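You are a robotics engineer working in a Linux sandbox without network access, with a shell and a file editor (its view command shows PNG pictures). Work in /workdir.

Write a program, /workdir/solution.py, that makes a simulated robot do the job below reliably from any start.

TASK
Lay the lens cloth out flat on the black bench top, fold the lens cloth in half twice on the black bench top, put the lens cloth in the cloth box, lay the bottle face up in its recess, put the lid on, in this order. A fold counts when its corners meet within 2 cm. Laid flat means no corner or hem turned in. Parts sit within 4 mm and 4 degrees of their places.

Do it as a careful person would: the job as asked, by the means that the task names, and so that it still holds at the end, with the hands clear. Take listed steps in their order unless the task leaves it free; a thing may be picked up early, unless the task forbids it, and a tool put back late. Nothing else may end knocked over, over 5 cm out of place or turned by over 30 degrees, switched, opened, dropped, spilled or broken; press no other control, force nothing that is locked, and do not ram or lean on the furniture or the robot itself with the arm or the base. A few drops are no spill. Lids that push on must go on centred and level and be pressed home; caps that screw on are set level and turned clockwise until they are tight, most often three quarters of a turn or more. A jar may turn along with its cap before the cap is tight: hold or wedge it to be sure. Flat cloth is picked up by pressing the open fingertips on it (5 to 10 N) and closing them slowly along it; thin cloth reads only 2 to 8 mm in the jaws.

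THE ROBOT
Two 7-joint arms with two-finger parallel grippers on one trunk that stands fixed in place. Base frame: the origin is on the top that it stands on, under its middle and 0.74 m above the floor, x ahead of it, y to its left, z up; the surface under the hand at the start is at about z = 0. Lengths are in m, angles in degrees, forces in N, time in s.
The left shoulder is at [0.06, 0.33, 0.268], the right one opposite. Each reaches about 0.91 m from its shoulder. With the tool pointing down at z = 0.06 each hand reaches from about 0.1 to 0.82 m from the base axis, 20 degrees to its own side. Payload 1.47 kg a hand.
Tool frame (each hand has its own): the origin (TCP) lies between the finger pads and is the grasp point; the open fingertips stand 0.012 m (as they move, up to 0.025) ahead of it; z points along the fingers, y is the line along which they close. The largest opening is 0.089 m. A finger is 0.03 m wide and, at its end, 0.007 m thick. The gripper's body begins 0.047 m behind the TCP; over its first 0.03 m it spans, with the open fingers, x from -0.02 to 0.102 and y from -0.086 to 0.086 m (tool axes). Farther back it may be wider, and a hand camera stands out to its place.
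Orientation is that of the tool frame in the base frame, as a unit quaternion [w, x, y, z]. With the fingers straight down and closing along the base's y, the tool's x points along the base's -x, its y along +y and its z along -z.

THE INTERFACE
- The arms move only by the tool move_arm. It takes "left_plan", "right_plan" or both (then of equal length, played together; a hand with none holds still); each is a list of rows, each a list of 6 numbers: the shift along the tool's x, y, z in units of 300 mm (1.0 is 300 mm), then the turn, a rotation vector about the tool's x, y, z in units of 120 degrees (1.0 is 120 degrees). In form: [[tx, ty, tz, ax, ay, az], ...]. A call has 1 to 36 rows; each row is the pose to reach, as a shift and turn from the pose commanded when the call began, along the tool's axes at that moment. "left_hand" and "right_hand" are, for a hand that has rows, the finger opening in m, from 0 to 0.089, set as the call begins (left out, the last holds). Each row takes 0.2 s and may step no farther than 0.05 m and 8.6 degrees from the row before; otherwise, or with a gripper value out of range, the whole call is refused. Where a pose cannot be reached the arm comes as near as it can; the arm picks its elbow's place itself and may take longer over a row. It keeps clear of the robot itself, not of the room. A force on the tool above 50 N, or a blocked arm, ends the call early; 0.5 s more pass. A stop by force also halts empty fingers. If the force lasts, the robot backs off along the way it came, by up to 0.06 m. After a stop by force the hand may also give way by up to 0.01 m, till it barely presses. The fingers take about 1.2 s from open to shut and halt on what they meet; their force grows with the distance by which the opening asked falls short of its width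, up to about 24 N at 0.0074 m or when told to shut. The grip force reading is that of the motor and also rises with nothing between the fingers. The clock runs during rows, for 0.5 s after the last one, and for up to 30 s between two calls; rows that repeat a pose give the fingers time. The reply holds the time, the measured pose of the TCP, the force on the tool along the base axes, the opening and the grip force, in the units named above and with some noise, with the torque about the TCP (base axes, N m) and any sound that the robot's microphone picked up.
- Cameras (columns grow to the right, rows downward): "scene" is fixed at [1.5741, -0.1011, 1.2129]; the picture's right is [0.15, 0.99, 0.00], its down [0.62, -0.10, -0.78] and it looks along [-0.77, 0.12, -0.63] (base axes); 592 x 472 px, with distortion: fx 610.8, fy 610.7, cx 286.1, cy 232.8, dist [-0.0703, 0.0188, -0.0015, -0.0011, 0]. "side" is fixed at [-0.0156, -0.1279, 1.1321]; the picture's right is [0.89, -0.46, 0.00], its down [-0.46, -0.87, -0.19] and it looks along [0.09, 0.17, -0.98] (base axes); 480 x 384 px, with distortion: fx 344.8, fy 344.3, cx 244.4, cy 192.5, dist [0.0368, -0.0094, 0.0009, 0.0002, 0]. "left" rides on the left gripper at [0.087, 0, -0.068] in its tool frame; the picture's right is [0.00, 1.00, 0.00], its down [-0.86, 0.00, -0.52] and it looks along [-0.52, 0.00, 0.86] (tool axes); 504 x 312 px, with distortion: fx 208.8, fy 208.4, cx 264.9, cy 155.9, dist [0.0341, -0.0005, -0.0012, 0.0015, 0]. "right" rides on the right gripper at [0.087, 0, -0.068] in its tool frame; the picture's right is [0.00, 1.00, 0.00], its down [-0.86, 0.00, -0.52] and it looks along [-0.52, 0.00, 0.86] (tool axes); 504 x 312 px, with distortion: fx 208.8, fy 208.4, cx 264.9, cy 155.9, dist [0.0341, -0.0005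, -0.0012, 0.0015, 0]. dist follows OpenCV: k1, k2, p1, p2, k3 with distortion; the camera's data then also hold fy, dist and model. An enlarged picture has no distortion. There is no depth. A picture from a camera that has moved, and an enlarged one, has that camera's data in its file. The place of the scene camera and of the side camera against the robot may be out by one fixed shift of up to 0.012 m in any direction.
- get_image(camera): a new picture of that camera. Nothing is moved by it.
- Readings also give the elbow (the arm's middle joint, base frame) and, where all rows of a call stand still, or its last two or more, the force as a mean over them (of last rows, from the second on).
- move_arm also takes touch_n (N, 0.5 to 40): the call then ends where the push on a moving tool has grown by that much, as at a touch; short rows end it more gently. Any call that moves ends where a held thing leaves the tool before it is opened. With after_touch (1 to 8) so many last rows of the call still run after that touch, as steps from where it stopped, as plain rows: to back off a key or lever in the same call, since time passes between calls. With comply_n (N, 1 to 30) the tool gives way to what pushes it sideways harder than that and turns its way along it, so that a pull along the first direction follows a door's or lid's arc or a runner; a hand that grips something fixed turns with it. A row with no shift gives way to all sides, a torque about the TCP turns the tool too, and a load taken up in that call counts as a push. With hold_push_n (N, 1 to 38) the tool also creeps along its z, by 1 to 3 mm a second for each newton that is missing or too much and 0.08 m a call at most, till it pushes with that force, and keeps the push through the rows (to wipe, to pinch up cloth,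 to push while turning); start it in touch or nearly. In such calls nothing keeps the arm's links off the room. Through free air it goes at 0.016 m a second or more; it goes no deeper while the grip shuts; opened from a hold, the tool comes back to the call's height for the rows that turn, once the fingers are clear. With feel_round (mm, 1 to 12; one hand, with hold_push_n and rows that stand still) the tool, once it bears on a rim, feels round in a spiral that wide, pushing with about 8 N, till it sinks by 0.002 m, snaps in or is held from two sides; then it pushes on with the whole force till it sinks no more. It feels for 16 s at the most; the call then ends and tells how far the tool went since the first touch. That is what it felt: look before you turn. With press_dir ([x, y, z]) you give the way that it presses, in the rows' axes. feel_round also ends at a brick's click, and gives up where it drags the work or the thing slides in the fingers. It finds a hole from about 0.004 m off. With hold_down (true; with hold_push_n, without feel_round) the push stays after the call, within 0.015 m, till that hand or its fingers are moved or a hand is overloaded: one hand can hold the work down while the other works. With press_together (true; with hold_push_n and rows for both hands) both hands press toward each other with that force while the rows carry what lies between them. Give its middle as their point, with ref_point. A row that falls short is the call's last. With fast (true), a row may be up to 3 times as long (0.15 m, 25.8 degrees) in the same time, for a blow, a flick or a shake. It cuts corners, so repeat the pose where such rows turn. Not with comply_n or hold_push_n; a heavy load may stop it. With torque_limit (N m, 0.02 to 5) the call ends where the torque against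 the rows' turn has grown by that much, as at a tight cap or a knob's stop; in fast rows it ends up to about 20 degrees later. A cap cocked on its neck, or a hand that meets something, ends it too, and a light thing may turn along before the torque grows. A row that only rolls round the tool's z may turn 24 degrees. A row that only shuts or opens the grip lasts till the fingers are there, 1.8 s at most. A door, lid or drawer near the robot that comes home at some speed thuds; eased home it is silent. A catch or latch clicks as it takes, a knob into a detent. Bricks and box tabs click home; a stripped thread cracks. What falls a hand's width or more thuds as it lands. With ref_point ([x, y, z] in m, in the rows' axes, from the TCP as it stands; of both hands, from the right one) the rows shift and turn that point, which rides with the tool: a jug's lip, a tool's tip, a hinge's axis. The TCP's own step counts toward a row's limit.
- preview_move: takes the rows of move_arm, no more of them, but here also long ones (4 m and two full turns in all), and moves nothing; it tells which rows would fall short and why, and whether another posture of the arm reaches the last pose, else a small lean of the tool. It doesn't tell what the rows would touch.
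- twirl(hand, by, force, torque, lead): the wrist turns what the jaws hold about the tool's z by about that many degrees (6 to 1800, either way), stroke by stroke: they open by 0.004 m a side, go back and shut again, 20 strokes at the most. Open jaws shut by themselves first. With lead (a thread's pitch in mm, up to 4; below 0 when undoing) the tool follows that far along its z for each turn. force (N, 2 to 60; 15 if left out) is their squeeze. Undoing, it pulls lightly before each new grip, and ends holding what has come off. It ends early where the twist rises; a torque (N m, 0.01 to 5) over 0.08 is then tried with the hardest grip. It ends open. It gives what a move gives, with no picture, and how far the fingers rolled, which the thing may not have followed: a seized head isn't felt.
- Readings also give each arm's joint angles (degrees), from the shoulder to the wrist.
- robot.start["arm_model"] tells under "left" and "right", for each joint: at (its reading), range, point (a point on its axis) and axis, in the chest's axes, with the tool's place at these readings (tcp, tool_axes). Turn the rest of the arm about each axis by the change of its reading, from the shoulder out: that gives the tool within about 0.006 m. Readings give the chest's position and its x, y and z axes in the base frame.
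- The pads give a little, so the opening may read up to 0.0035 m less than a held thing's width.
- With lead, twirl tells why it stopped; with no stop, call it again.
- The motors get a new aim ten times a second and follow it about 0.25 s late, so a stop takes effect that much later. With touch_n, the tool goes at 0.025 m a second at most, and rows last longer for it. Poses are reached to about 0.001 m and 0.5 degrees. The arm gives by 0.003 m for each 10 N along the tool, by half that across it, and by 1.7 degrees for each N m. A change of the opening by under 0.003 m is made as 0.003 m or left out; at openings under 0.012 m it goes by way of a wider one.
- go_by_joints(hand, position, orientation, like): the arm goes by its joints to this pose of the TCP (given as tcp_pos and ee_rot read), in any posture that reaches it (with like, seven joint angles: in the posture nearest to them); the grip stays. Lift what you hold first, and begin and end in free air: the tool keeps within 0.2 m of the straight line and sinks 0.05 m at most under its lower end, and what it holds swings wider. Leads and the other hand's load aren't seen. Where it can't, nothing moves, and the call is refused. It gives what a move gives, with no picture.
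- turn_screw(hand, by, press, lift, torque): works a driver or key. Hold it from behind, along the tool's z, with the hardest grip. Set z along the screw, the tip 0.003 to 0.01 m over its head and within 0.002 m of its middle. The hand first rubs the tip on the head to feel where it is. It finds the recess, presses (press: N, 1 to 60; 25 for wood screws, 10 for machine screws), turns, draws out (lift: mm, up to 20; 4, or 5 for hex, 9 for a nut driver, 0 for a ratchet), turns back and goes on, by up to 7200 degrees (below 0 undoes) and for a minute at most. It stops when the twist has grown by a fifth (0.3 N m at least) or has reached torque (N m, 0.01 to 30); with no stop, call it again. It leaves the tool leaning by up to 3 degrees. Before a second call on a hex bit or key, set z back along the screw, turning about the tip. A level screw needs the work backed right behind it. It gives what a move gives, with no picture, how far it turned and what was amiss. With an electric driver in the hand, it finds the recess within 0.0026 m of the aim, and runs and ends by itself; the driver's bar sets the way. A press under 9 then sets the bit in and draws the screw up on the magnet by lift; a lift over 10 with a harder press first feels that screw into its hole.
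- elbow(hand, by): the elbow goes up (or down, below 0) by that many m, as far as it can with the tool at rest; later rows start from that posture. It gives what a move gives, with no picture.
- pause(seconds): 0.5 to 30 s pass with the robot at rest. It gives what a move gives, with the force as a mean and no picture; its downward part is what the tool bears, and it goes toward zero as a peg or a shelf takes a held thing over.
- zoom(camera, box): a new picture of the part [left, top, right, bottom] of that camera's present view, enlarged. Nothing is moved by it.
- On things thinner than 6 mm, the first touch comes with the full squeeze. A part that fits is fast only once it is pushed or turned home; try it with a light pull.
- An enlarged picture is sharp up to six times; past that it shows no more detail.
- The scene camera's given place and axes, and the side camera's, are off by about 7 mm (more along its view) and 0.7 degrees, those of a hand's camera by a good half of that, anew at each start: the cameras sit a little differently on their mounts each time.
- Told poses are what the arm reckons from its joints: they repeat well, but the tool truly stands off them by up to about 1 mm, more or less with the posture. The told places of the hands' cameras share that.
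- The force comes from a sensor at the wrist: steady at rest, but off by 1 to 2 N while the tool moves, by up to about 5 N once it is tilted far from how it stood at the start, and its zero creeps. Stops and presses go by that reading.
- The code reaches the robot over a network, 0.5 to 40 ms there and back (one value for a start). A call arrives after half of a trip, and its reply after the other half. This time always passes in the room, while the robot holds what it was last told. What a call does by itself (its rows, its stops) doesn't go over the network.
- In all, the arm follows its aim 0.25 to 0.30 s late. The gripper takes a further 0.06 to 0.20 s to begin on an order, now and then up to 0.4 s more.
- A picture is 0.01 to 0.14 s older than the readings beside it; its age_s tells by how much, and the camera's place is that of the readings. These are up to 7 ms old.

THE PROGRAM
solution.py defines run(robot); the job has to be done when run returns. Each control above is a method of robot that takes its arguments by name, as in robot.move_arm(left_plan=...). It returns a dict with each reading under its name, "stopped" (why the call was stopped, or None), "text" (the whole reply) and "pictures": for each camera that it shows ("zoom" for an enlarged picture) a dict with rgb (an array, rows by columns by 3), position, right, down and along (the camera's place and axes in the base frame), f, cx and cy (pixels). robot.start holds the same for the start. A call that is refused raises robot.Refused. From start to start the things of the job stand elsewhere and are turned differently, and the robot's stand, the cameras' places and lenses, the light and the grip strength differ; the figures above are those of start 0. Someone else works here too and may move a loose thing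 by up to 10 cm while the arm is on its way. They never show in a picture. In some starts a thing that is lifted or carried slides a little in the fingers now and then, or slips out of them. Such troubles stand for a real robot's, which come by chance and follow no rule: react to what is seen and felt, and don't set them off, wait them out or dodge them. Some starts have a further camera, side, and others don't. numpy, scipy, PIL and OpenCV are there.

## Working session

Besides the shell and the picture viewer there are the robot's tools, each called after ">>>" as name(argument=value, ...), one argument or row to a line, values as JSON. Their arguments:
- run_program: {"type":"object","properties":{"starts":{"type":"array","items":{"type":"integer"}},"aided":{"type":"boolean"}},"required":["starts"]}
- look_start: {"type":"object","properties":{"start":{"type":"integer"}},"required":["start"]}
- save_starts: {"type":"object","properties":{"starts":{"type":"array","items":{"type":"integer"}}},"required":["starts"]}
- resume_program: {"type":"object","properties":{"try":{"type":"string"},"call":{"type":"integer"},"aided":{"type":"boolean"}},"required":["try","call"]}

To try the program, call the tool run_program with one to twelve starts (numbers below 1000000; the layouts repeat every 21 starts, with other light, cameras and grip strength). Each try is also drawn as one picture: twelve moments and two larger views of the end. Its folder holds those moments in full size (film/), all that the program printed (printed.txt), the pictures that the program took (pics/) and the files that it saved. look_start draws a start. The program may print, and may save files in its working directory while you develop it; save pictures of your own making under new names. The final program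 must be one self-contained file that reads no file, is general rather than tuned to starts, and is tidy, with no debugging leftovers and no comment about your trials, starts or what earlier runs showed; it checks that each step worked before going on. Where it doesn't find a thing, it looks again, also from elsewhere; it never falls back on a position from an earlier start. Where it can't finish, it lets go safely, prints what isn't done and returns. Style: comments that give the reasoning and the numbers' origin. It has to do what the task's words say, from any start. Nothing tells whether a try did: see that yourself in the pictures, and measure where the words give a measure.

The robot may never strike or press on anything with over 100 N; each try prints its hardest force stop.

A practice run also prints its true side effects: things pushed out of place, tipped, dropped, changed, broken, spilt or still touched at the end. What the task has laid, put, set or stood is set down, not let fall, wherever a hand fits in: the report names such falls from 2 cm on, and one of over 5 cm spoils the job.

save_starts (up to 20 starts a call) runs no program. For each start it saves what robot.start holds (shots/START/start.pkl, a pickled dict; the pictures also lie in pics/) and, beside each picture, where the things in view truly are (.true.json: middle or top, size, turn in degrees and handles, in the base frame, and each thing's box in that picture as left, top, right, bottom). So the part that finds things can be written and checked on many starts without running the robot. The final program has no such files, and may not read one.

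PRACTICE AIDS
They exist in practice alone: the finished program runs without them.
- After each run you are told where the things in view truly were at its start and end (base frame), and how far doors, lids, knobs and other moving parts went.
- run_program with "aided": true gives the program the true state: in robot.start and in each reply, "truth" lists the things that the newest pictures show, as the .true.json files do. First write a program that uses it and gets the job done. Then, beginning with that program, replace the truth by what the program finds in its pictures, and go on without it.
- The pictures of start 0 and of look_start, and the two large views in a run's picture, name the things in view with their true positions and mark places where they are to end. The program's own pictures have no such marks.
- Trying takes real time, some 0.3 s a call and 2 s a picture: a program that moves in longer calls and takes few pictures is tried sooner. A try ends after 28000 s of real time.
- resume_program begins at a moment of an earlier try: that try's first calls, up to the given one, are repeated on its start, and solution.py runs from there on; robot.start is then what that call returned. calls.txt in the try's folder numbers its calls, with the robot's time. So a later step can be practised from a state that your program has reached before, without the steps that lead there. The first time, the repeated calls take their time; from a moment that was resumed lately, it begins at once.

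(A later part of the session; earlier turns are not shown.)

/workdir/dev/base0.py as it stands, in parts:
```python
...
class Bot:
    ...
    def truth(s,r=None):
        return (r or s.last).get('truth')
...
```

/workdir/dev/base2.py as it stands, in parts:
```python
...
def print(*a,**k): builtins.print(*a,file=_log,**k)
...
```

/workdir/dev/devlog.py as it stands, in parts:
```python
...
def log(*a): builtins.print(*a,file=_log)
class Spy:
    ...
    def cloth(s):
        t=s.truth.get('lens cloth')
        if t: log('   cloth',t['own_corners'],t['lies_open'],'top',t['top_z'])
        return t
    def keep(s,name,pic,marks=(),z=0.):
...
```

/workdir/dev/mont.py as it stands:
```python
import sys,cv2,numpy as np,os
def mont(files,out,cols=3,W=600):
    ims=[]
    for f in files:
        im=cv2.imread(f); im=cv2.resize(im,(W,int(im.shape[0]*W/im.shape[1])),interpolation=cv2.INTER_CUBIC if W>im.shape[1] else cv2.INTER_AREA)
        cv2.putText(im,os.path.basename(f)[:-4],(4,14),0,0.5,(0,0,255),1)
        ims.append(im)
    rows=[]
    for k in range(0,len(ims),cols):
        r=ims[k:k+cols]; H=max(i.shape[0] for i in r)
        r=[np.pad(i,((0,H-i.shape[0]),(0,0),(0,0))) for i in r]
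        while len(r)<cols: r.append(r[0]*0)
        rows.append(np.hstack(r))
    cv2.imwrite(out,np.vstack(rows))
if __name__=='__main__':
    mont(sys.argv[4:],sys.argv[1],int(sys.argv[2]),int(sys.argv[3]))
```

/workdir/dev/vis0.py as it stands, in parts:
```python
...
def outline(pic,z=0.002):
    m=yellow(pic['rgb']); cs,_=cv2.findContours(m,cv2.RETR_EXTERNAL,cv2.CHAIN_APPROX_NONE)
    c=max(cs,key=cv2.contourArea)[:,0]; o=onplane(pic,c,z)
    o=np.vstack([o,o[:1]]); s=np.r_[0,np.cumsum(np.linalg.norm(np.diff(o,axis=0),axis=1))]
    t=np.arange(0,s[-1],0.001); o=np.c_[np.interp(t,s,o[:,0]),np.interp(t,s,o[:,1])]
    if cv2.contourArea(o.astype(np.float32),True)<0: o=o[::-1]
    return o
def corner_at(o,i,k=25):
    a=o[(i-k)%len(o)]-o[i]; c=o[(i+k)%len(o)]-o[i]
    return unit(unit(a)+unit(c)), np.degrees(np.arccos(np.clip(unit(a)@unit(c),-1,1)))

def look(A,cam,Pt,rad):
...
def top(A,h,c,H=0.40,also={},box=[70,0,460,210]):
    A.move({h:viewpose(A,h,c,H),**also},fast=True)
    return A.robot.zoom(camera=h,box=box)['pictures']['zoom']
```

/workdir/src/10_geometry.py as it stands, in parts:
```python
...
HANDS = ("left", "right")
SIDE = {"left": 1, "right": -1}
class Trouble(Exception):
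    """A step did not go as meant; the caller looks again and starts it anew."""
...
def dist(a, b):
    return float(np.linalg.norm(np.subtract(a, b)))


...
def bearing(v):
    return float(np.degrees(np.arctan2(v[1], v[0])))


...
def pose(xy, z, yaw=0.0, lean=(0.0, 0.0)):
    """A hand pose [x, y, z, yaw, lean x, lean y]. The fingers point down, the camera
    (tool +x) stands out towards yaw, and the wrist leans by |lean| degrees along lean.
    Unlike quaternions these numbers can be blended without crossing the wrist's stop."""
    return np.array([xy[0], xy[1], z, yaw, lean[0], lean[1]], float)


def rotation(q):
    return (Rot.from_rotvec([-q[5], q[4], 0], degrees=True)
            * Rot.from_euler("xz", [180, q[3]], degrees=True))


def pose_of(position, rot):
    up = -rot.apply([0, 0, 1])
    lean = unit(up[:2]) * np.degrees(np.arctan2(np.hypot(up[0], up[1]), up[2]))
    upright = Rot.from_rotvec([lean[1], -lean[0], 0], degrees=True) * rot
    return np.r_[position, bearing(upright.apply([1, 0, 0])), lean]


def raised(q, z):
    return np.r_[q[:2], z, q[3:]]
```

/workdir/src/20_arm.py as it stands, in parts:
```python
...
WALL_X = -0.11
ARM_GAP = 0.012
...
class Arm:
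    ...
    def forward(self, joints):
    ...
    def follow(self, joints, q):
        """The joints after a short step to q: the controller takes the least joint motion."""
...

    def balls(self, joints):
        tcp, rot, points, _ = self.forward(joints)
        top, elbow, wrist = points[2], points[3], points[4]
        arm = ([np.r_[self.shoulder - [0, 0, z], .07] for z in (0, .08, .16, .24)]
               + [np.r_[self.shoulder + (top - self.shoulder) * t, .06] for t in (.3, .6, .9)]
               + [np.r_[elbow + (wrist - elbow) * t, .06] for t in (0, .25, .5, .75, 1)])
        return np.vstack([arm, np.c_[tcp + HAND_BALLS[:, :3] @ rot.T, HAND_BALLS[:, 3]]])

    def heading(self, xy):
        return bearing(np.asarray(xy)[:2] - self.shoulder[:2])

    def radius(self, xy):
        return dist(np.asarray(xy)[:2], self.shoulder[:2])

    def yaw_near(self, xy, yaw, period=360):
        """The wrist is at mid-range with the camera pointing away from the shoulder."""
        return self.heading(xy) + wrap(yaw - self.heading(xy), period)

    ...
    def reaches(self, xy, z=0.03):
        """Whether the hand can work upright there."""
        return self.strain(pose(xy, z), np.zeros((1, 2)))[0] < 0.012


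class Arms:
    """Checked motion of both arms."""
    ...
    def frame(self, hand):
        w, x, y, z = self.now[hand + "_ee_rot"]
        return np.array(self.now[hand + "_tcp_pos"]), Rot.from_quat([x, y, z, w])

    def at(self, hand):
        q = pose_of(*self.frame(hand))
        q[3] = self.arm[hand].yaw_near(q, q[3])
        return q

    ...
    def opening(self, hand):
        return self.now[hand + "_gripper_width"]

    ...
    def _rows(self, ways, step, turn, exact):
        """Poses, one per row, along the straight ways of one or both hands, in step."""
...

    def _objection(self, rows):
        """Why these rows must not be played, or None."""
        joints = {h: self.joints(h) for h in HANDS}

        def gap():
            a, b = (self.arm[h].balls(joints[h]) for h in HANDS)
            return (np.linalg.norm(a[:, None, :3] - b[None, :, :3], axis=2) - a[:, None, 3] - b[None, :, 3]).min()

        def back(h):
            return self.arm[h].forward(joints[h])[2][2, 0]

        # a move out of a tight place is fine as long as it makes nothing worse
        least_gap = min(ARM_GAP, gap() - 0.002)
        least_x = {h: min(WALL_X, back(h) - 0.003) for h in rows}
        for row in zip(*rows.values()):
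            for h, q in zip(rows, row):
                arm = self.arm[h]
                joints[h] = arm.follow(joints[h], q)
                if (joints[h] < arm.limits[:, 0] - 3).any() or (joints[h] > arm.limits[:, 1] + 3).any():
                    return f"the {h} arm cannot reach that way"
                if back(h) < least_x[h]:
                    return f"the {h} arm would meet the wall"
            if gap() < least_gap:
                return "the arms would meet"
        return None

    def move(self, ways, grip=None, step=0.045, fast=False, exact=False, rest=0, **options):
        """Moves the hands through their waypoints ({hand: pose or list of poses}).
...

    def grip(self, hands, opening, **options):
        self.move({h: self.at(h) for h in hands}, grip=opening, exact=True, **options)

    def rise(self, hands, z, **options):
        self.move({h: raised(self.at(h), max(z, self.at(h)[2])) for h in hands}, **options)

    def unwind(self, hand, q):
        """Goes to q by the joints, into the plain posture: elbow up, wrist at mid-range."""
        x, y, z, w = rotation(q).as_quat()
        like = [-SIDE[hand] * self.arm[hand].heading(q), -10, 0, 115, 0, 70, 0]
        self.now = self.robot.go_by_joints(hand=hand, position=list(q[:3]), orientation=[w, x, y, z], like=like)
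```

```bash
cd /workdir && sed -n 1,30p runs/010_start5/calls.txt | cut -c1-260; grep -h -B3 -A1 "_hand': 0.0}" runs/00[78]*/log.txt runs/010*/log.txt | grep -v "^--" | cut -c1-170 | awk '/^\[#/{t=$2; printf "%s ", t; next} {print $0}' | head -80
```

```text
1 3.5 s go_by_joints
2 6.5 s go_by_joints
3 8.1 s move_arm
4 8.1 s zoom
5 10.2 s move_arm
6 11.2 s move_arm
7 12.3 s move_arm
8 13.6 s move_arm
9 21.1 s move_arm
10 23.0 s move_arm
11 23.1 s zoom
12 25.0 s move_arm
13 26.3 s move_arm
14 27.0 s move_arm
15 28.4 s move_arm
16 29.3 s move_arm
17 30.4 s move_arm
18 36.0 s move_arm
19 42.1 s move_arm
20 44.0 s move_arm
21 44.0 s zoom
22 45.9 s move_arm
23 46.8 s move_arm
24 48.0 s move_arm
25 53.5 s move_arm
26 58.9 s move_arm
27 58.9 s zoom
28 62.2 s move_arm
29 63.5 s move_arm
30 64.3 s move_arm
     right [ 0.295 -0.041  0.029 22.26  -0.002 -0.584] F [-0.6, 0.6, 7.2] w 0.0411 1.2 j [14, 7, 34, 149, -8, 24, 34]
12s      right [ 0.295 -0.042  0.029 22.148  0.02  -0.697] F [-0.6, 0.2, 7.3] w 0.0411 0.9 j [14, 7, 34, 149, -8, 24, 34]
14s      right [ 0.296 -0.042  0.03  22.148 -0.024 -0.472] F [-0.6, 1.2, 6.0] w 0.0036 20.6 j [14, 6, 34, 149, -8, 24, 34]
     right [  0.398   0.058   0.027 -23.069   0.046   0.225] F [-0.6, 0.6, 3.0] w 0.0403 0.6 j [19, 30, 29, 117, -23, 38, 88]
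29s      right [  0.398   0.058   0.027 -23.069  -0.066   0.247] F [-1.3, -0.5, 7.7] w 0.0408 1.4 j [20, 30, 29, 117, -23, 38, 88]
32s      right [  0.398   0.059   0.028 -23.069  -0.044   0.36 ] F [-1.2, -0.8, 7.5] w 0.0047 20.6 j [20, 30, 29, 116, -23, 38, 88]
     right [0.382 0.098 0.027 5.273 0.224 0.125] F [0.1, -0.2, -0.3] w 0.0403 0.1 j [24, 33, 30, 111, -25, 41, 64]
48s      right [ 0.382  0.098  0.025  5.273 -0.005  0.114] F [-1.2, -1.6, 7.5] w 0.0408 0.5 j [24, 33, 30, 111, -25, 40, 64]
54s      right [ 0.383  0.098  0.026  5.158 -0.094 -0.463] F [0.4, -1.7, 8.3] w 0.0029 4.4 j [24, 33, 30, 112, -25, 40, 64]
     right [ 0.224  0.126  0.028 64.266 -0.194 -0.122] F [0.1, -0.3, 3.7] w 0.0399 0.3 j [27, 29, 42, 123, -33, 38, 29]
12s      right [ 0.224  0.126  0.027 64.266 -0.546 -0.208] F [0.4, -0.9, 6.9] w 0.0403 0.7 j [28, 29, 42, 124, -33, 37, 29]
18s      right [ 0.224  0.127  0.028 64.521 -0.168 -0.377] F [0.5, 0.6, 6.3] w 0.0035 10.0 j [27, 29, 42, 123, -33, 37, 29]
     right [  0.426   0.073   0.027 -31.324   0.079  -0.141] F [0.1, -0.2, 3.0] w 0.0395 0.1 j [22, 34, 27, 110, -22, 41, 94]
33s      right [  0.426   0.073   0.027 -31.324   0.079  -0.141] F [-0.7, -0.7, 8.0] w 0.0395 0.8 j [22, 34, 27, 110, -22, 41, 94]
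35s      right [  0.427   0.074   0.028 -30.852  -0.423  -0.24 ] F [-0.2, -0.2, 7.5] w 0.0024 28.4 j [22, 33, 27, 110, -23, 40, 94]
     right [ 0.327  0.095  0.028 59.746 -0.256 -0.015] F [-0.6, 0.7, 5.2] w 0.042 0.2 j [28, 27, 30, 120, -23, 36, 14]
51s      right [ 0.328  0.094  0.029 59.845 -0.355 -0.072] F [0.3, -0.4, 6.2] w 0.0403 0.6 j [28, 27, 30, 120, -23, 36, 14]
54s      right [ 0.329  0.094  0.029 59.589 -0.213  0.142] F [1.0, -1.9, 7.8] w 0.0 22.9 j [28, 27, 30, 120, -23, 37, 14]
     right [ 0.235 -0.02   0.028 -8.375 -0.229  0.017] F [-0.5, -0.6, 6.1] w 0.0408 1.6 j [15, 5, 43, 152, -9, 24, 75]
12s      right [ 0.235 -0.02   0.028 -8.375 -0.343  0.025] F [-0.5, -0.5, 6.7] w 0.0408 1.3 j [15, 5, 43, 152, -9, 23, 76]
13s      right [ 0.235 -0.019  0.029 -8.375 -0.457  0.033] F [-0.4, -0.8, 6.5] w 0.0036 27.9 j [16, 5, 43, 152, -9, 24, 76]
     right [ 0.295  0.026  0.028 71.195  0.2   -0.28 ] F [-0.2, -0.5, 5.7] w 0.04 0.4 j [17, 17, 37, 137, -20, 29, 0]
12s      right [ 0.295  0.026  0.027 71.195  0.334 -0.466] F [-0.9, -1.2, 7.7] w 0.0405 0.8 j [17, 17, 37, 137, -20, 29, 0]
14s      right [ 0.295  0.027  0.027 71.288  0.241 -0.532] F [0.3, 0.2, 7.0] w 0.002 21.6 j [17, 17, 37, 137, -20, 29, 0]
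     right [  0.384   0.135   0.026 -11.25    0.011   0.114] F [0.0, 0.0, 0.0] w 0.04 0.0 j [30, 37, 27, 104, -23, 43, 81]
30s      right [  0.385   0.135   0.025 -11.25   -0.114   0.011] F [-1.0, -0.6, 7.2] w 0.04 1.0 j [31, 37, 27, 104, -23, 43, 82]
36s      right [  0.385   0.135   0.026 -11.364  -0.73   -0.388] F [0.0, -0.5, 7.6] w 0.0008 2.3 j [31, 37, 26, 104, -24, 42, 82]
     left [   0.333    0.103    0.026 -118.976   -0.058    0.099] F [0.3, 0.2, -0.1] w 0.04 0.0 j [23, 3, 15, 152, -2, 23, -77]
48s      left [   0.334    0.102    0.025 -119.075   -0.587    0.32 ] F [0.1, -0.2, 5.3] w 0.0405 0.6 j [23, 4, 15, 153, -3, 22, -76]
54s      left [   0.335    0.102    0.028 -118.819   -0.511   -0.036] F [-0.1, 0.4, 8.5] w 0.006 9.7 j [23, 3, 15, 152, -3, 23, -76]
     left [  0.499   0.246   0.026 -85.218   0.084  -0.078] F [-0.1, -0.3, 1.6] w 0.04 0.0 j [17, 17, -6, 133, 3, 29, -77]
71s      left [  0.5     0.246   0.026 -85.218   0.246  -0.071] F [-1.0, 0.3, 6.3] w 0.0407 1.1 j [17, 17, -6, 133, 3, 29, -77]
72s      left [  0.501   0.245   0.027 -85.542   0.09   -0.24 ] F [-0.4, 0.0, 6.0] w 0.0013 21.5 j [17, 17, -6, 133, 3, 29, -77]
```

```bash
cd /workdir && cat > dev/exp2.py <<'EOF'
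def run(robot):
    try: main(robot)
    except Exception as e:
        import traceback; log(traceback.format_exc()); print('EXC',repr(e)[:100])
def tips(A,h,name):
    A.robot.keep(name,A.robot.zoom(camera=h,box=[185,150,345,250])['pictures']['zoom'])
def main(robot):
    r=Spy(robot); A=Arms(r); h='right'
    xy=np.array([0.384,0.135]); yaw=-11.3
    A.move({h:pose(xy,0.10,yaw)},grip=0.04,fast=True)
    A.move({h:pose(xy,0.0255,yaw)},exact=True)
    A.grip([h],0.04,rest=2,hold_push_n=7); log(A.now['text'])
    tips(A,h,'pressed')
    for w in (0.032,0.024,0.016,0.0):
        A.grip([h],w,hold_push_n=7); tips(A,h,'w%d'%(w*1000))
    log(A.now['text'])
    A.grip([h],0.0,rest=3); tips(A,h,'again')
    A.rise([h],0.06); tips(A,h,'up')
EOF
cat src/10_geometry.py src/20_arm.py dev/devlog.py dev/vis0.py dev/exp2.py > solution.py
```

```text
(no output)
```

>>> resume_program(
  try="010_start5",
  call=14,
  aided=true,
)

```text
start 5: the program ran to its end; ended at 38 s after 16 calls; force stops 0; side effects: lens cloth is still touched; picture: runs/011_start5/film.png
truly, at the start (base frame, m): lens cloth middle [0.212, 0.088, 0.022], its own corners [[0.271, 0.034, 0.001], [0.192, 0.08, 0.001], [0.086, 0.146, 0.001], [0.159, 0.085, 0.005]], 20% lying open; black bench top top [0.165, 0.03, 0.0], turned 90.0 degrees; cloth box top [0.343, 0.38, 0.004], turned 90.0 degrees; cleaner bottle middle [0.127, -0.17, 0.014], turned -157.0 degrees; box lid middle [0.344, -0.381, 0.019], turned -168.0 degrees; cloth box middle [0.305, 0.38, 0.025], turned 90.0 degrees
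truly, at the end (base frame, m): lens cloth middle [0.349, -0.024, 0.011], its own corners [[0.332, -0.134, 0.001], [0.247, 0.078, 0.006], [0.386, 0.135, 0.031], [0.417, -0.054, 0.001]], 41% lying open; black bench top top [0.165, 0.03, 0.0], turned 90.0 degrees; cloth box top [0.343, 0.38, 0.004], turned 90.0 degrees; cleaner bottle middle [0.127, -0.17, 0.014], turned -157.0 degrees; box lid middle [0.344, -0.381, 0.019], turned -168.0 degrees; cloth box middle [0.305, 0.38, 0.025], turned 90.0 degrees
```

```bash
cd /workdir && python3 dev/mont.py tmp/m.png 4 480 runs/011_start5/s0*.png; grep -v "cloth \[\|keep\|^left_\|^chest" runs/011_start5/log.txt | cut -c1-200
```

```text
[#1 29s real 2] move_arm {'right_plan': 4, 'fast': True, 'right_hand': 0.04}
     right [  0.385   0.134   0.1   -11.25    0.376   0.308] F [0.0, 0.2, -0.1] w 0.04 0.0 j [27, 30, 31, 102, -19, 53, 78]
[#2 30s real 3] move_arm {'right_plan': 2}
     right [  0.384   0.136   0.025 -11.25    0.08   -0.353] F [1.2, 0.2, 6.9] w 0.04 0.1 j [30, 37, 27, 104, -23, 43, 81]
[#3 31s real 5] move_arm {'right_plan': 3, 'hold_push_n': 7, 'right_hand': 0.04}
     right [  0.384   0.136   0.025 -11.364  -0.148  -0.331] F [-0.6, -0.7, 7.1] w 0.0405 0.9 j [31, 37, 27, 104, -23, 43, 82]
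time: 31.2
right_tcp_pos: [0.3843, 0.1359, 0.0254]
right_ee_rot: [-0.003, 0.995, -0.099, 0.001]
right_force: [-0.6, -0.7, 7.1]
right_mean force: [-0.26, -0.09, 5.29]
right_torque: [-0.14, 0.06, -0.02]
right_gripper_width: 0.0405
right_grip_force: 0.9
right_joint angles: [31.0, 37.9, 27.0, 104.1, -23.9, 43.4, 82.0]
right_elbow: [0.2339, -0.1979, 0.471]
right joints allow a turn about the tool's z of: [140.0, -280.0]
[#4 31s real 5] zoom {'camera': 'right', 'box': [185, 150, 345, 250]}
[#5 32s real 8] move_arm {'right_plan': 1, 'hold_push_n': 7, 'right_hand': 0.032}
     right [  0.385   0.136   0.026 -11.364  -0.228   0.023] F [-1.3, -2.1, 8.1] w 0.0312 1.5 j [31, 37, 26, 103, -23, 43, 82]
[#6 32s real 9] zoom {'camera': 'right', 'box': [185, 150, 345, 250]}
[#7 34s real 13] move_arm {'right_plan': 1, 'hold_push_n': 7, 'right_hand': 0.024}
     right [  0.385   0.136   0.027 -11.364  -0.262  -0.319] F [-1.1, -1.5, 7.8] w 0.0211 1.4 j [31, 37, 27, 104, -23, 43, 82]
[#8 34s real 14] zoom {'camera': 'right', 'box': [185, 150, 345, 250]}
[#9 34s real 16] move_arm {'right_plan': 1, 'hold_push_n': 7, 'right_hand': 0.016}
     right [  0.385   0.135   0.027 -11.364  -0.365  -0.194] F [0.0, -2.2, 5.9] w 0.0148 1.4 j [31, 37, 26, 104, -23, 43, 82]
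[#10 34s real 17] zoom {'camera': 'right', 'box': [185, 150, 345, 250]}
[#11 36s real 21] move_arm {'right_plan': 1, 'hold_push_n': 7, 'right_hand': 0.0}
     right [  0.385   0.137   0.026 -11.364  -0.376  -0.308] F [-1.0, -1.4, 7.6] w 0.002 21.2 j [31, 37, 26, 104, -23, 43, 82]
[#12 36s real 21] zoom {'camera': 'right', 'box': [185, 150, 345, 250]}
time: 36.0
right_tcp_pos: [0.3847, 0.1365, 0.0262]
right_ee_rot: [-0.003, 0.995, -0.099, 0.003]
right_force: [-1.0, -1.4, 7.6]
right_torque: [0.0, 0.06, -0.01]
right_gripper_width: 0.002
right_grip_force: 21.2
right_joint angles: [31.1, 37.7, 26.9, 104.2, -23.9, 43.2, 82.1]
right_elbow: [0.2329, -0.198, 0.4709]
right joints allow a turn about the tool's z of: [140.0, -280.0]
[#13 37s real 25] move_arm {'right_plan': 4, 'right_hand': 0.0}
     right [  0.385   0.137   0.026 -11.364  -0.376  -0.308] F [-1.0, -1.5, 7.8] w 0.002 20.9 j [31, 37, 26, 104, -23, 43, 82]
[#14 37s real 26] zoom {'camera': 'right', 'box': [185, 150, 345, 250]}
[#15 38s real 28] move_arm {'right_plan': 1}
     right [  0.385   0.135   0.056 -11.364  -0.137  -0.217] F [0.2, -0.5, 0.1] w 0.002 21.0 j [30, 34, 28, 104, -21, 46, 80]
[#16 38s real 28] zoom {'camera': 'right', 'box': [185, 150, 345, 250]}
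```

View /workdir/tmp/m.png

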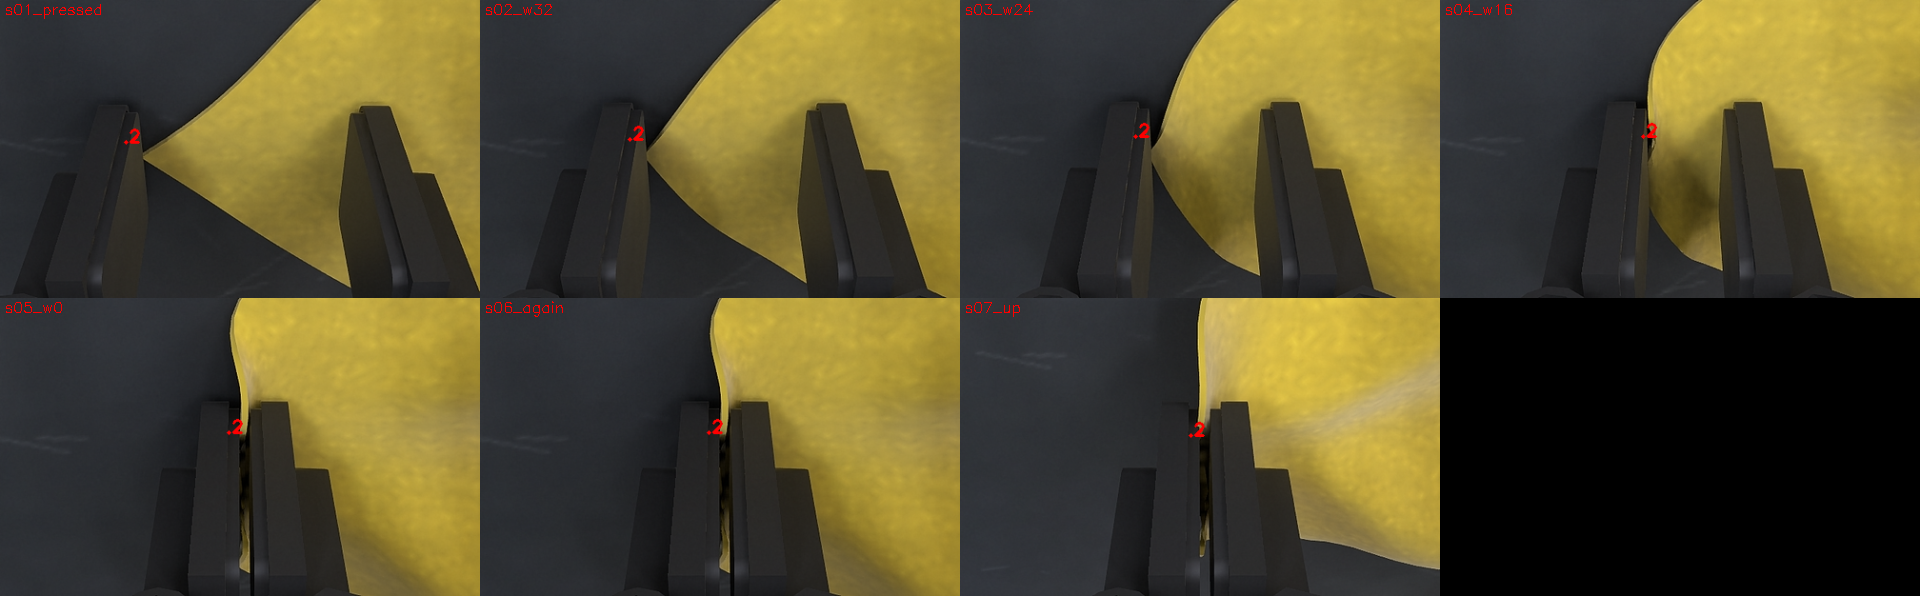

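```bash
cd /workdir && cat > dev/exp2.py <<'EOF'
def run(robot):
    try: main(robot)
    except Exception as e:
        import traceback; log(traceback.format_exc()); print('EXC',repr(e)[:100])
def tips(A,h,name):
    A.robot.keep(name,A.robot.zoom(camera=h,box=[185,150,345,250])['pictures']['zoom'])
def main(robot):
    r=Spy(robot); A=Arms(r); h='left'
    tips(A,h,'pressed')
    A.grip([h],0.0,hold_push_n=7); log(A.now['text']); tips(A,h,'shut')
    A.now=r.pause(seconds=1); log(A.opening(h),A.now['left_grip_force'])
    A.grip([h],0.0); tips(A,h,'again')
    A.rise([h],0.032); tips(A,h,'up')
    A.grip([h],0.0); tips(A,h,'again')
    A.grip([h],0.008); tips(A,h,'w8')
    A.grip([h],0.0); tips(A,h,'again')
    A.rise([h],0.07); tips(A,h,'up')
EOF
cat src/10_geometry.py src/20_arm.py dev/devlog.py dev/vis0.py dev/exp2.py > solution.py
```

```text
(no output)
```

>>> resume_program(
  try="010_start5",
  call=24,
  aided=true,
)

```text
start 5: the program ran to its end; ended at 61 s after 16 calls; force stops 0; side effects: lens cloth is still touched; picture: runs/012_start5/film.png
truly, at the start (base frame, m): lens cloth middle [0.212, 0.088, 0.022], its own corners [[0.271, 0.034, 0.001], [0.192, 0.08, 0.001], [0.086, 0.146, 0.001], [0.159, 0.085, 0.005]], 20% lying open; black bench top top [0.165, 0.03, 0.0], turned 90.0 degrees; cloth box top [0.343, 0.38, 0.004], turned 90.0 degrees; cleaner bottle middle [0.127, -0.17, 0.014], turned -157.0 degrees; box lid middle [0.344, -0.381, 0.019], turned -168.0 degrees; cloth box middle [0.305, 0.38, 0.025], turned 90.0 degrees
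truly, at the end (base frame, m): lens cloth middle [0.342, -0.021, 0.016], its own corners [[0.332, -0.132, 0.001], [0.244, 0.082, 0.005], [0.368, 0.166, 0.03], [0.416, -0.05, 0.001]], 38% lying open; black bench top top [0.165, 0.03, 0.0], turned 90.0 degrees; cloth box top [0.343, 0.38, 0.004], turned 90.0 degrees; cleaner bottle middle [0.127, -0.17, 0.014], turned -157.0 degrees; box lid middle [0.344, -0.381, 0.019], turned -168.0 degrees; cloth box middle [0.305, 0.38, 0.025], turned 90.0 degrees
```

```bash
cd /workdir && python3 dev/mont.py tmp/m.png 4 480 runs/012_start5/s0*.png; grep -v "cloth \[\|keep\|^right_\|^chest\|zoom" runs/012_start5/log.txt | cut -c1-200
```

```text
[#2 54s real 15] move_arm {'left_plan': 1, 'hold_push_n': 7, 'left_hand': 0.0}
     left [   0.335    0.102    0.026 -118.819   -0.686    0.26 ] F [1.6, -0.3, 6.9] w 0.0032 6.5 j [23, 4, 15, 152, -3, 22, -76]
time: 53.5
left_tcp_pos: [0.3347, 0.1015, 0.0262]
left_ee_rot: [0.004, -0.509, 0.861, -0.005]
left_force: [1.6, -0.3, 6.9]
left_torque: [-0.01, -0.08, 0.01]
left_gripper_width: 0.0032
left_grip_force: 6.5
left_joint angles: [23.7, 4.2, 15.5, 152.8, -3.4, 22.5, -76.4]
left_elbow: [0.12, 0.2879, 0.5571]
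left joints allow a turn about the tool's z of: [100.0, -250.0]
[#4 55s real 20] pause {'seconds': 1}
0.0032 7.1
[#5 56s real 23] move_arm {'left_plan': 1, 'left_hand': 0.0}
     left [   0.335    0.102    0.026 -118.819   -0.686    0.26 ] F [1.4, -0.3, 7.1] w 0.0032 7.0 j [23, 4, 15, 152, -3, 22, -76]
[#7 57s real 26] move_arm {'left_plan': 1}
     left [   0.332    0.103    0.027 -118.819   -0.256   -0.018] F [-0.2, -0.4, 0.3] w 0.0028 6.7 j [23, 3, 15, 153, -2, 23, -76]
[#9 58s real 29] move_arm {'left_plan': 1, 'left_hand': 0.0}
     left [   0.332    0.103    0.027 -118.819   -0.215    0.139] F [0.0, -0.3, 0.5] w 0.0028 6.4 j [23, 3, 15, 153, -2, 23, -77]
[#11 59s real 36] move_arm {'left_plan': 1, 'left_hand': 0.008}
     left [   0.332    0.102    0.027 -118.819   -0.215    0.139] F [0.0, -0.1, 0.0] w 0.008 0.1 j [23, 3, 15, 152, -2, 23, -76]
[#13 60s real 41] move_arm {'left_plan': 1, 'left_hand': 0.0}
     left [   0.332    0.102    0.028 -118.819   -0.215    0.139] F [0.0, -0.1, 0.4] w 0.0028 15.1 j [23, 3, 15, 152, -2, 23, -76]
[#15 61s real 44] move_arm {'left_plan': 1}
     left [   0.332    0.102    0.071 -118.819   -0.215    0.139] F [0.5, 0.2, -0.1] w 0.0028 14.5 j [23, -4, 16, 152, 2, 32, -80]
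```

View /workdir/tmp/m.png

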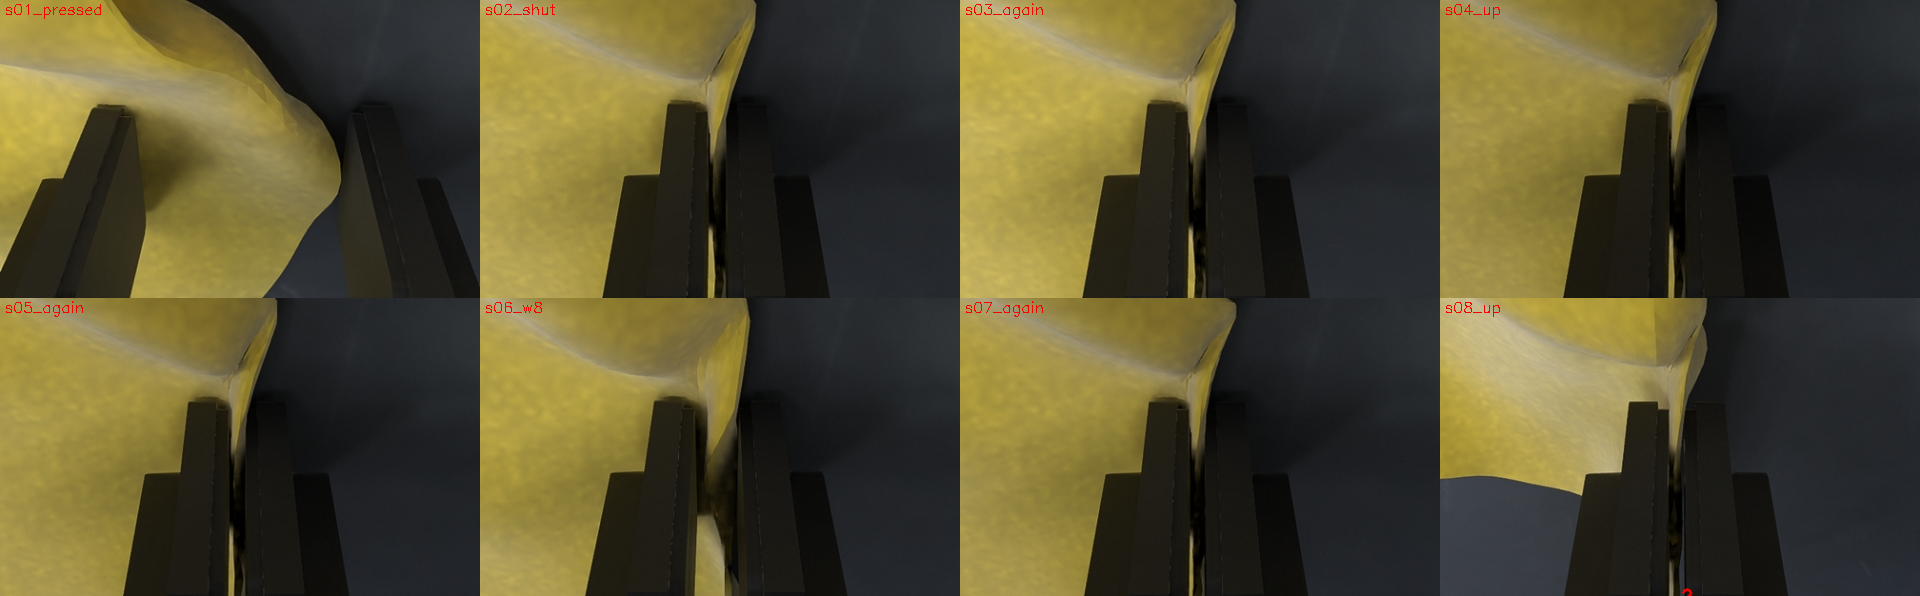

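```bash
cd /workdir && python3 - <<'EOF'
s=open('src/20_arm.py').read()
a=s.index("    def _objection(self, rows):"); b=s.index("    def grip(self, hands")
s=s[:a]+'''    def gap(self, joints):
        a, b = (self.arm[h].balls(joints[h]) for h in HANDS)
        return (np.linalg.norm(a[:, None, :3] - b[None, :, :3], axis=2) - a[:, None, 3] - b[None, :, 3]).min()

    def room(self, poses):
        """The gap between the arms if they stood at these poses with their elbows up."""
        return self.gap({h: self.arm[h].posture(poses[h]) if h in poses else self.joints(h) for h in HANDS})

    def _safe_rows(self, rows):
        """How many of these rows may be played, and what speaks against the next."""
        joints = {h: self.joints(h) for h in HANDS}

        def back(h):
            return self.arm[h].forward(joints[h])[2][2, 0]

        # a move out of a tight place is fine as long as it makes nothing worse
        least_gap = min(ARM_GAP, self.gap(joints) - 0.002)
        least_x = {h: min(WALL_X, back(h) - 0.003) for h in rows}
        count = 0
        for row in zip(*rows.values()):
            for h, q in zip(rows, row):
                arm = self.arm[h]
                joints[h] = arm.follow(joints[h], q)
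                if (joints[h] < arm.limits[:, 0] - 3).any() or (joints[h] > arm.limits[:, 1] + 3).any():
                    return count, f"the {h} arm cannot reach that way"
                if back(h) < least_x[h]:
                    return count, f"the {h} arm would meet the wall"
            if self.gap(joints) < least_gap:
                return count, "the arms would meet"
            count += 1
        return count, None

    def _play(self, rows, options):
        plans = {}
        for h in rows:
            origin, rot = self.frame(h)
            plans[h + "_plan"] = [[*(rot.inv().apply(q[:3] - origin) / 0.3),
                                   *((rot.inv() * rotation(q)).as_rotvec(degrees=True) / 120)] for q in rows[h]]
        self.now = self.robot.move_arm(**plans, **options)
        if self.now["stopped"] and "as much as was asked" not in self.now["stopped"]:
            raise Trouble(self.now["stopped"])
        if "out of reach" in self.now["text"] and not self.now["stopped"]:
            for h in rows:
                if dist(self.at(h)[:3], rows[h][-1][:3]) > 0.008:
                    raise Trouble(f"the {h} hand fell short of its goal")
        return bool(self.now["stopped"])

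    def move(self, ways, grip=None, step=0.045, fast=False, exact=False, rest=0, **options):
        """Moves the hands through their waypoints ({hand: pose or list of poses}).
        exact: no lean is added. rest: so many further rows stand still at the end.
        Returns whether a touch that was asked for ended the move."""
        ways = {h: np.atleast_2d(way) for h, way in ways.items()}
        # a row may step 0.05 m and 8.6 degrees, a fast row three times that
        step, turn = (0.10, 20) if fast else (step, 7.5)
        rows = {h: r + r[-1:] * rest for h, r in self._rows(ways, step, turn, exact).items()}
        if fast:
            options["fast"] = True
        if grip is not None:
            options.update({h + "_hand": grip for h in ways})
        righted = False
        while all(rows.values()):
            count, why = self._safe_rows({h: r[:36] for h, r in rows.items()})
            if count == 0 and righted:
                raise Trouble(why)
            if count and self._play({h: r[:count] for h, r in rows.items()}, options):
                return True
            rows = {h: r[count:] for h, r in rows.items()}
            righted = why is not None
            if righted:  # the elbows drift sideways as the hands move; upright they have most room
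                for h in HANDS:
                    if abs(self.joints(h)[2]) > 12:
                        self.now = self.robot.elbow(hand=h, by=0.1)
        return False

'''+s[b:]
s=s.replace('''    def balls(self, joints):''','''    def plain(self, q):
        """Rough joints for q in the plain posture: elbow up, wrist at mid-range."""
        return np.array([-SIDE[self.hand] * self.heading(q), -10, 0, 115, 0, 70, 0])

    def posture(self, q):
        joints = self.plain(q)
        start = pose_of(*self._frame(joints))
        start[3], goal = self.yaw_near(q, start[3]), np.r_[q[:3], self.yaw_near(q, q[3]), q[4:]]
        for t in np.linspace(0.25, 1, 4):
            joints = self.follow(joints, start + (goal - start) * t)
        return joints

    def _frame(self, joints):
        tcp, rot = self.forward(joints)[:2]
        return tcp, Rot.from_matrix(rot)

    def balls(self, joints):''')
s=s.replace('''        """Goes to q by the joints, into the plain posture: elbow up, wrist at mid-range."""
        x, y, z, w = rotation(q).as_quat()
        like = [-SIDE[hand] * self.arm[hand].heading(q), -10, 0, 115, 0, 70, 0]
        self.now = self.robot.go_by_joints(hand=hand, position=list(q[:3]), orientation=[w, x, y, z], like=like)''','''        """Goes to q by the joints, into the plain posture."""
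        x, y, z, w = rotation(q).as_quat()
        self.now = self.robot.go_by_joints(hand=hand, position=list(q[:3]), orientation=[w, x, y, z],
                                           like=list(self.arm[hand].plain(q)))''')
open('src/20_arm.py','w').write(s)
EOF
cat > dev/t1.py <<'EOF'
exec(open('src/10_geometry.py').read()); exec(open('src/20_arm.py').read())
import pickle,time
np.set_printoptions(precision=3,suppress=True,linewidth=200)
st=pickle.load(open('shots/19/start.pkl','rb'))
class R: start=st
A=Arms(R)
for h in HANDS:
  for q in [pose((0.221,0.129),0.029,64.3),pose((0.35,0.0),0.4,-20,(5,5)),pose((0.45,-0.1),0.1,90)]:
    t=time.time(); j=A.arm[h].posture(q); print(h,j.round(),A.arm[h].forward(j)[0]-q[:3],time.time()-t)
EOF
python3 dev/t1.py
cat > dev/common.py <<'EOF'
def run(robot):
    try: main(robot)
    except Exception as e:
        import traceback; log(traceback.format_exc()); print('EXC',repr(e)[:100])
def tips(A,h,name):
    A.robot.keep(name,A.robot.zoom(camera=h,box=[185,150,345,250])['pictures']['zoom'])
def park(h): return pose((0.40,0.42*SIDE[h]),0.28,0)
def pinch(A,h,xy,close_dir,w=0.032,push=7):
    yaw=A.arm[h].yaw_near(xy,close_dir+90,180)
    A.move({h:pose(xy,0.10,yaw)},grip=w,fast=True)
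    A.move({h:pose(xy,0.0255,yaw)},exact=True)
    A.grip([h],w,rest=2,hold_push_n=push)
    for k in (0.022,0.013,0.0): A.grip([h],k,hold_push_n=push)
    if A.now[h+'_grip_force']<14 and A.opening(h)>0.001:
        A.grip([h],0.008); A.grip([h],0.0)
    log('PINCH',A.opening(h),A.now[h+'_grip_force'])
    return A.opening(h)>0.001
def release(A,*hs):
    A.grip(hs,0.04); A.rise(hs,0.13,fast=True)
def both(x,z,s,yc,yaw=45): return dict(left=pose((x,yc+s),z,yaw),right=pose((x,yc-s),z,-yaw))
def seq(*ds): return {h:[d[h] for d in ds] for h in HANDS}
def cdist(A,h):
    t=A.robot.truth['lens cloth']; return np.linalg.norm(np.array(t['own_corners'])-A.at(h)[:3],axis=1).round(3)
EOF
cat > dev/exp2.py <<'EOF'
def main(robot):
    r=Spy(robot); A=Arms(r)
    t=r.cloth(); m=np.array(t['centre'][:2]); yb=r.truth['cloth box']['centre'][1]-0.35
    A.unwind('right',pose((0.40,-0.25),0.3,15))
    A.unwind('left',park('left'))
    yc=min(0,yb)
    pic=top(A,'right',m,0.32); o=outline(pic); c=o.mean(0)
    sc=[np.linalg.norm(o[i]-c)-0.001*corner_at(o,i,15)[1]-(0 if A.arm['right'].reaches(o[i]) and A.arm['left'].radius(o[i])>0.23 and o[i,0]>0.15 else 1) for i in range(len(o))]
    i=int(np.argmax(sc)); u,a=corner_at(o,i); T=o[i]; r.keep('init',pic,[T])
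    h='right'; g='left'
    for it in range(3):
        ok=pinch(A,h,T+0.028*u,bearing(u))
        hang=pose((0.36,yc+0.20),0.50,0)
        A.move({h:[raised(A.at(h),0.1),hang]})
        r.keep('hang',look(A,'scene',(0.36,yc+0.2,0.27),0.28)); d0=cdist(A,h)
        A.move({h:[raised(hang,0.41),raised(hang,0.50)]*3},fast=True,rest=1)
        r.keep('shaken',look(A,'scene',(0.36,yc+0.2,0.27),0.28)); d1=cdist(A,h)
        A.move({h:[raised(hang,0.42),pose((0.36,yc+0.0),0.30,0),pose((0.36,yc-0.15),0.16,0),pose((0.36,yc-0.24),0.08,0)]})
        pic=top(A,g,(0.35,yc+0.05),0.38); o=outline(pic); P=A.at(h)[:2]
        d=np.linalg.norm(o-P,axis=1); i=int(np.argmax(d)); T=o[i]; u,a=corner_at(o,i)
        print(ok,d0,d1.max(),cdist(A,h).max(),'len %.3f angle %.0f'%(d[i],a))
        r.keep('kite',pic,[T])
        A.move({g:park(g)},fast=True); release(A,h)
EOF
cat > mk.sh <<'EOF'
#!/bin/bash
cat src/10_geometry.py src/20_arm.py dev/devlog.py dev/vis0.py dev/common.py $1 > solution.py
EOF
chmod +x mk.sh; ./mk.sh dev/exp2.py
```

```text
left [ 39. -14.  16. 172.  10.  22. 109.] [-0. -0.  0.] 0.0030946731567382812
left [46. -6. -1. 96.  7. 90. 25.] [0. 0. 0.] 0.0020139217376708984
left [ 50.  29.  -3.  99.   2.  52. 137.] [-0.  0.  0.] 0.0019881725311279297
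right [ 71.  22.   0. 125.  -0.  33.   6.] [-0. -0. -0.] 0.0020072460174560547
right [ 45.   1.   3.  87.   0. 100.  69.] [-0. -0. -0.] 0.0019998550415039062
right [ 33.   8.  -2. 131.   0.  42. -60.] [-0. -0. -0.] 0.0020020008087158203
```

>>> run_program(
  starts=[19,2,5,14,1,8],
  aided=true,
)

```text
start 19: the program ran to its end; ended at 107 s after 62 calls; force stops 0; side effects: none; picture: runs/013_start19/film.png
truly, at the start (base frame, m): lens cloth middle [0.311, 0.031, 0.017], its own corners [[0.355, -0.031, 0.001], [0.276, 0.034, 0.003], [0.219, 0.134, 0.001], [0.371, 0.099, 0.001]], 22% lying open; black bench top top [0.165, 0.03, 0.0], turned 90.0 degrees; cloth box top [0.343, 0.38, 0.004], turned 90.0 degrees; cleaner bottle middle [0.076, -0.133, 0.014], turned -148.0 degrees; box lid middle [0.282, -0.42, 0.019], turned 90.0 degrees; cloth box middle [0.305, 0.38, 0.025], turned 90.0 degrees
truly, at the end (base frame, m): lens cloth middle [0.363, -0.074, 0.009], its own corners [[0.345, -0.217, 0.025], [0.441, -0.014, 0.022], [0.302, 0.119, 0.004], [0.365, 0.011, 0.012]], 41% lying open; black bench top top [0.165, 0.03, 0.0], turned 90.0 degrees; cloth box top [0.343, 0.38, 0.004], turned 90.0 degrees; cleaner bottle middle [0.076, -0.133, 0.014], turned -148.0 degrees; box lid middle [0.282, -0.42, 0.019], turned 90.0 degrees; cloth box middle [0.305, 0.38, 0.025], turned 90.0 degrees
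True [0.37  0.35  0.136 0.179] 0.372 0.326 len 0.321 angle 52
False [0.503 0.52  0.633 0.582] 0.636 0.335 len 0.326 angle 55
True [0.041 0.296 0.418 0.291] 0.418 0.372 len 0.360 angle 69

start 2: the program ran to its end; ended at 117 s after 66 calls; force stops 0; side effects: none; picture: runs/013_start2/film.png
truly, at the start (base frame, m): lens cloth middle [0.244, 0.02, 0.02], its own corners [[0.269, -0.047, 0.001], [0.246, 0.034, 0.001], [0.214, 0.162, 0.001], [0.307, 0.046, 0.001]], 20% lying open; black bench top top [0.165, 0.03, 0.0], turned 90.0 degrees; cloth box top [0.343, 0.38, 0.004], turned 90.0 degrees; cleaner bottle middle [0.023, -0.206, 0.014], turned -93.0 degrees; box lid middle [0.331, -0.409, 0.019], turned 87.0 degrees; cloth box middle [0.305, 0.38, 0.025], turned 90.0 degrees
truly, at the end (base frame, m): lens cloth middle [0.318, -0.088, 0.008], its own corners [[0.353, 0.101, 0.005], [0.312, -0.076, 0.008], [0.397, -0.279, 0.009], [0.315, -0.014, 0.001]], 42% lying open; black bench top top [0.165, 0.03, 0.0], turned 90.0 degrees; cloth box top [0.343, 0.38, 0.004], turned 90.0 degrees; cleaner bottle middle [0.023, -0.206, 0.014], turned -93.0 degrees; box lid middle [0.331, -0.409, 0.019], turned 87.0 degrees; cloth box middle [0.305, 0.38, 0.025], turned 90.0 degrees
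True [0.112 0.304 0.375 0.228] 0.372 0.324 len 0.313 angle 97
True [0.387 0.229 0.066 0.323] 0.391 0.349 len 0.338 angle 94
False [0.499 0.561 0.682 0.539] 0.693 0.352 len 0.342 angle 109

start 5: the program ran to its end; ended at 84 s after 51 calls; force stops 0; side effects: none; picture: runs/013_start5/film.png
truly, at the start (base frame, m): lens cloth middle [0.212, 0.088, 0.022], its own corners [[0.271, 0.034, 0.001], [0.192, 0.08, 0.001], [0.086, 0.146, 0.001], [0.159, 0.085, 0.005]], 20% lying open; black bench top top [0.165, 0.03, 0.0], turned 90.0 degrees; cloth box top [0.343, 0.38, 0.004], turned 90.0 degrees; cleaner bottle middle [0.127, -0.17, 0.014], turned -157.0 degrees; box lid middle [0.344, -0.381, 0.019], turned -168.0 degrees; cloth box middle [0.305, 0.38, 0.025], turned 90.0 degrees
truly, at the end (base frame, m): lens cloth middle [0.395, -0.117, 0.016], its own corners [[0.459, 0.025, 0.001], [0.394, 0.016, 0.001], [0.352, -0.169, 0.012], [0.395, -0.262, 0.014]], 36% lying open; black bench top top [0.165, 0.03, 0.0], turned 90.0 degrees; cloth box top [0.343, 0.38, 0.004], turned 90.0 degrees; cleaner bottle middle [0.127, -0.17, 0.014], turned -157.0 degrees; box lid middle [0.335, -0.286, 0.019], turned -168.0 degrees; cloth box middle [0.305, 0.38, 0.025], turned 90.0 degrees
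False [0.529 0.538 0.57  0.543] 0.572 0.479 len 0.497 angle 93
True [0.315 0.342 0.166 0.072] 0.346 0.274 len 0.263 angle 129
EXC Trouble('stopped in row 3 (right hand): the held thing left the tool; the commanded pose is now the

start 14: the program ran to its end; ended at 90 s after 58 calls; force stops 0; side effects: none; picture: runs/013_start14/film.png
truly, at the start (base frame, m): lens cloth middle [0.254, 0.035, 0.023], its own corners [[0.308, -0.017, 0.001], [0.246, 0.016, 0.001], [0.186, 0.137, 0.002], [0.216, 0.011, 0.029]], 19% lying open; black bench top top [0.165, 0.03, 0.0], turned 90.0 degrees; cloth box top [0.343, 0.38, 0.004], turned 90.0 degrees; cleaner bottle middle [0.072, -0.174, 0.014], turned -77.0 degrees; box lid middle [0.343, -0.341, 0.019], turned -178.0 degrees; cloth box middle [0.305, 0.38, 0.025], turned 90.0 degrees
truly, at the end (base frame, m): lens cloth middle [0.4, -0.107, 0.011], its own corners [[0.388, -0.221, 0.012], [0.284, -0.032, 0.003], [0.461, 0.072, 0.001], [0.313, -0.052, 0.011]], 46% lying open; black bench top top [0.165, 0.03, 0.0], turned 90.0 degrees; cloth box top [0.343, 0.38, 0.004], turned 90.0 degrees; cleaner bottle middle [0.072, -0.174, 0.014], turned -77.0 degrees; box lid middle [0.343, -0.341, 0.019], turned -178.0 degrees; cloth box middle [0.305, 0.38, 0.025], turned 90.0 degrees
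True [0.064 0.261 0.341 0.212] 0.347 0.325 len 0.315 angle 94
False [0.648 0.551 0.523 0.549] 0.652 0.328 len 0.319 angle 110
False [0.642 0.55  0.521 0.548] 0.646 0.335 len 0.328 angle 109

start 1: the program ran to its end; ended at 112 s after 60 calls; force stops 0; side effects: none; picture: runs/013_start1/film.png
truly, at the start (base frame, m): lens cloth middle [0.234, -0.017, 0.021], its own corners [[0.276, -0.08, 0.001], [0.208, -0.026, 0.001], [0.163, 0.104, 0.001], [0.221, -0.018, 0.063]], 18% lying open; black bench top top [0.165, 0.03, 0.0], turned 90.0 degrees; cloth box top [0.343, 0.38, 0.004], turned 90.0 degrees; cleaner bottle middle [0.036, -0.148, 0.014], turned -133.0 degrees; box lid middle [0.333, -0.354, 0.019], turned -161.0 degrees; cloth box middle [0.305, 0.38, 0.025], turned 90.0 degrees
truly, at the end (base frame, m): lens cloth middle [0.333, -0.073, 0.009], its own corners [[0.367, 0.129, 0.001], [0.384, 0.031, 0.014], [0.381, -0.226, 0.033], [0.38, -0.085, 0.001]], 38% lying open; black bench top top [0.165, 0.03, 0.0], turned 90.0 degrees; cloth box top [0.343, 0.38, 0.004], turned 90.0 degrees; cleaner bottle middle [0.036, -0.148, 0.014], turned -133.0 degrees; box lid middle [0.333, -0.354, 0.019], turned -161.0 degrees; cloth box middle [0.305, 0.38, 0.025], turned 90.0 degrees
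True [0.099 0.276 0.353 0.23 ] 0.352 0.314 len 0.304 angle 95
False [0.646 0.562 0.509 0.533] 0.651 0.31 len 0.301 angle 110
True [0.38  0.311 0.05  0.285] 0.42 0.38 len 0.369 angle 100

start 8: the program ran to its end; ended at 105 s after 57 calls; force stops 0; side effects: none; picture: runs/013_start8/film.png
truly, at the start (base frame, m): lens cloth middle [0.247, 0.066, 0.02], its own corners [[0.284, 0.001, 0.001], [0.22, 0.058, 0.001], [0.178, 0.186, 0.001], [0.187, 0.1, 0.001]], 18% lying open; black bench top top [0.165, 0.03, 0.0], turned 90.0 degrees; cloth box top [0.343, 0.38, 0.004], turned 90.0 degrees; cleaner bottle middle [0.031, -0.193, 0.014], turned 150.0 degrees; box lid middle [0.296, -0.289, 0.019], turned 1.0 degrees; cloth box middle [0.305, 0.38, 0.025], turned 90.0 degrees
truly, at the end (base frame, m): lens cloth middle [0.372, -0.05, 0.01], its own corners [[0.383, 0.158, 0.001], [0.35, -0.037, 0.001], [0.351, -0.26, 0.017], [0.386, -0.019, 0.001]], 40% lying open; black bench top top [0.165, 0.03, 0.0], turned 90.0 degrees; cloth box top [0.343, 0.38, 0.004], turned 90.0 degrees; cleaner bottle middle [0.031, -0.193, 0.014], turned 150.0 degrees; box lid middle [0.296, -0.289, 0.019], turned 1.0 degrees; cloth box middle [0.305, 0.38, 0.025], turned 90.0 degrees
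True [0.111 0.314 0.376 0.223] 0.384 0.347 len 0.338 angle 91
False [0.62  0.536 0.512 0.539] 0.625 0.344 len 0.338 angle 110
True [0.423 0.28  0.041 0.309] 0.423 0.407 len 0.399 angle 101
```

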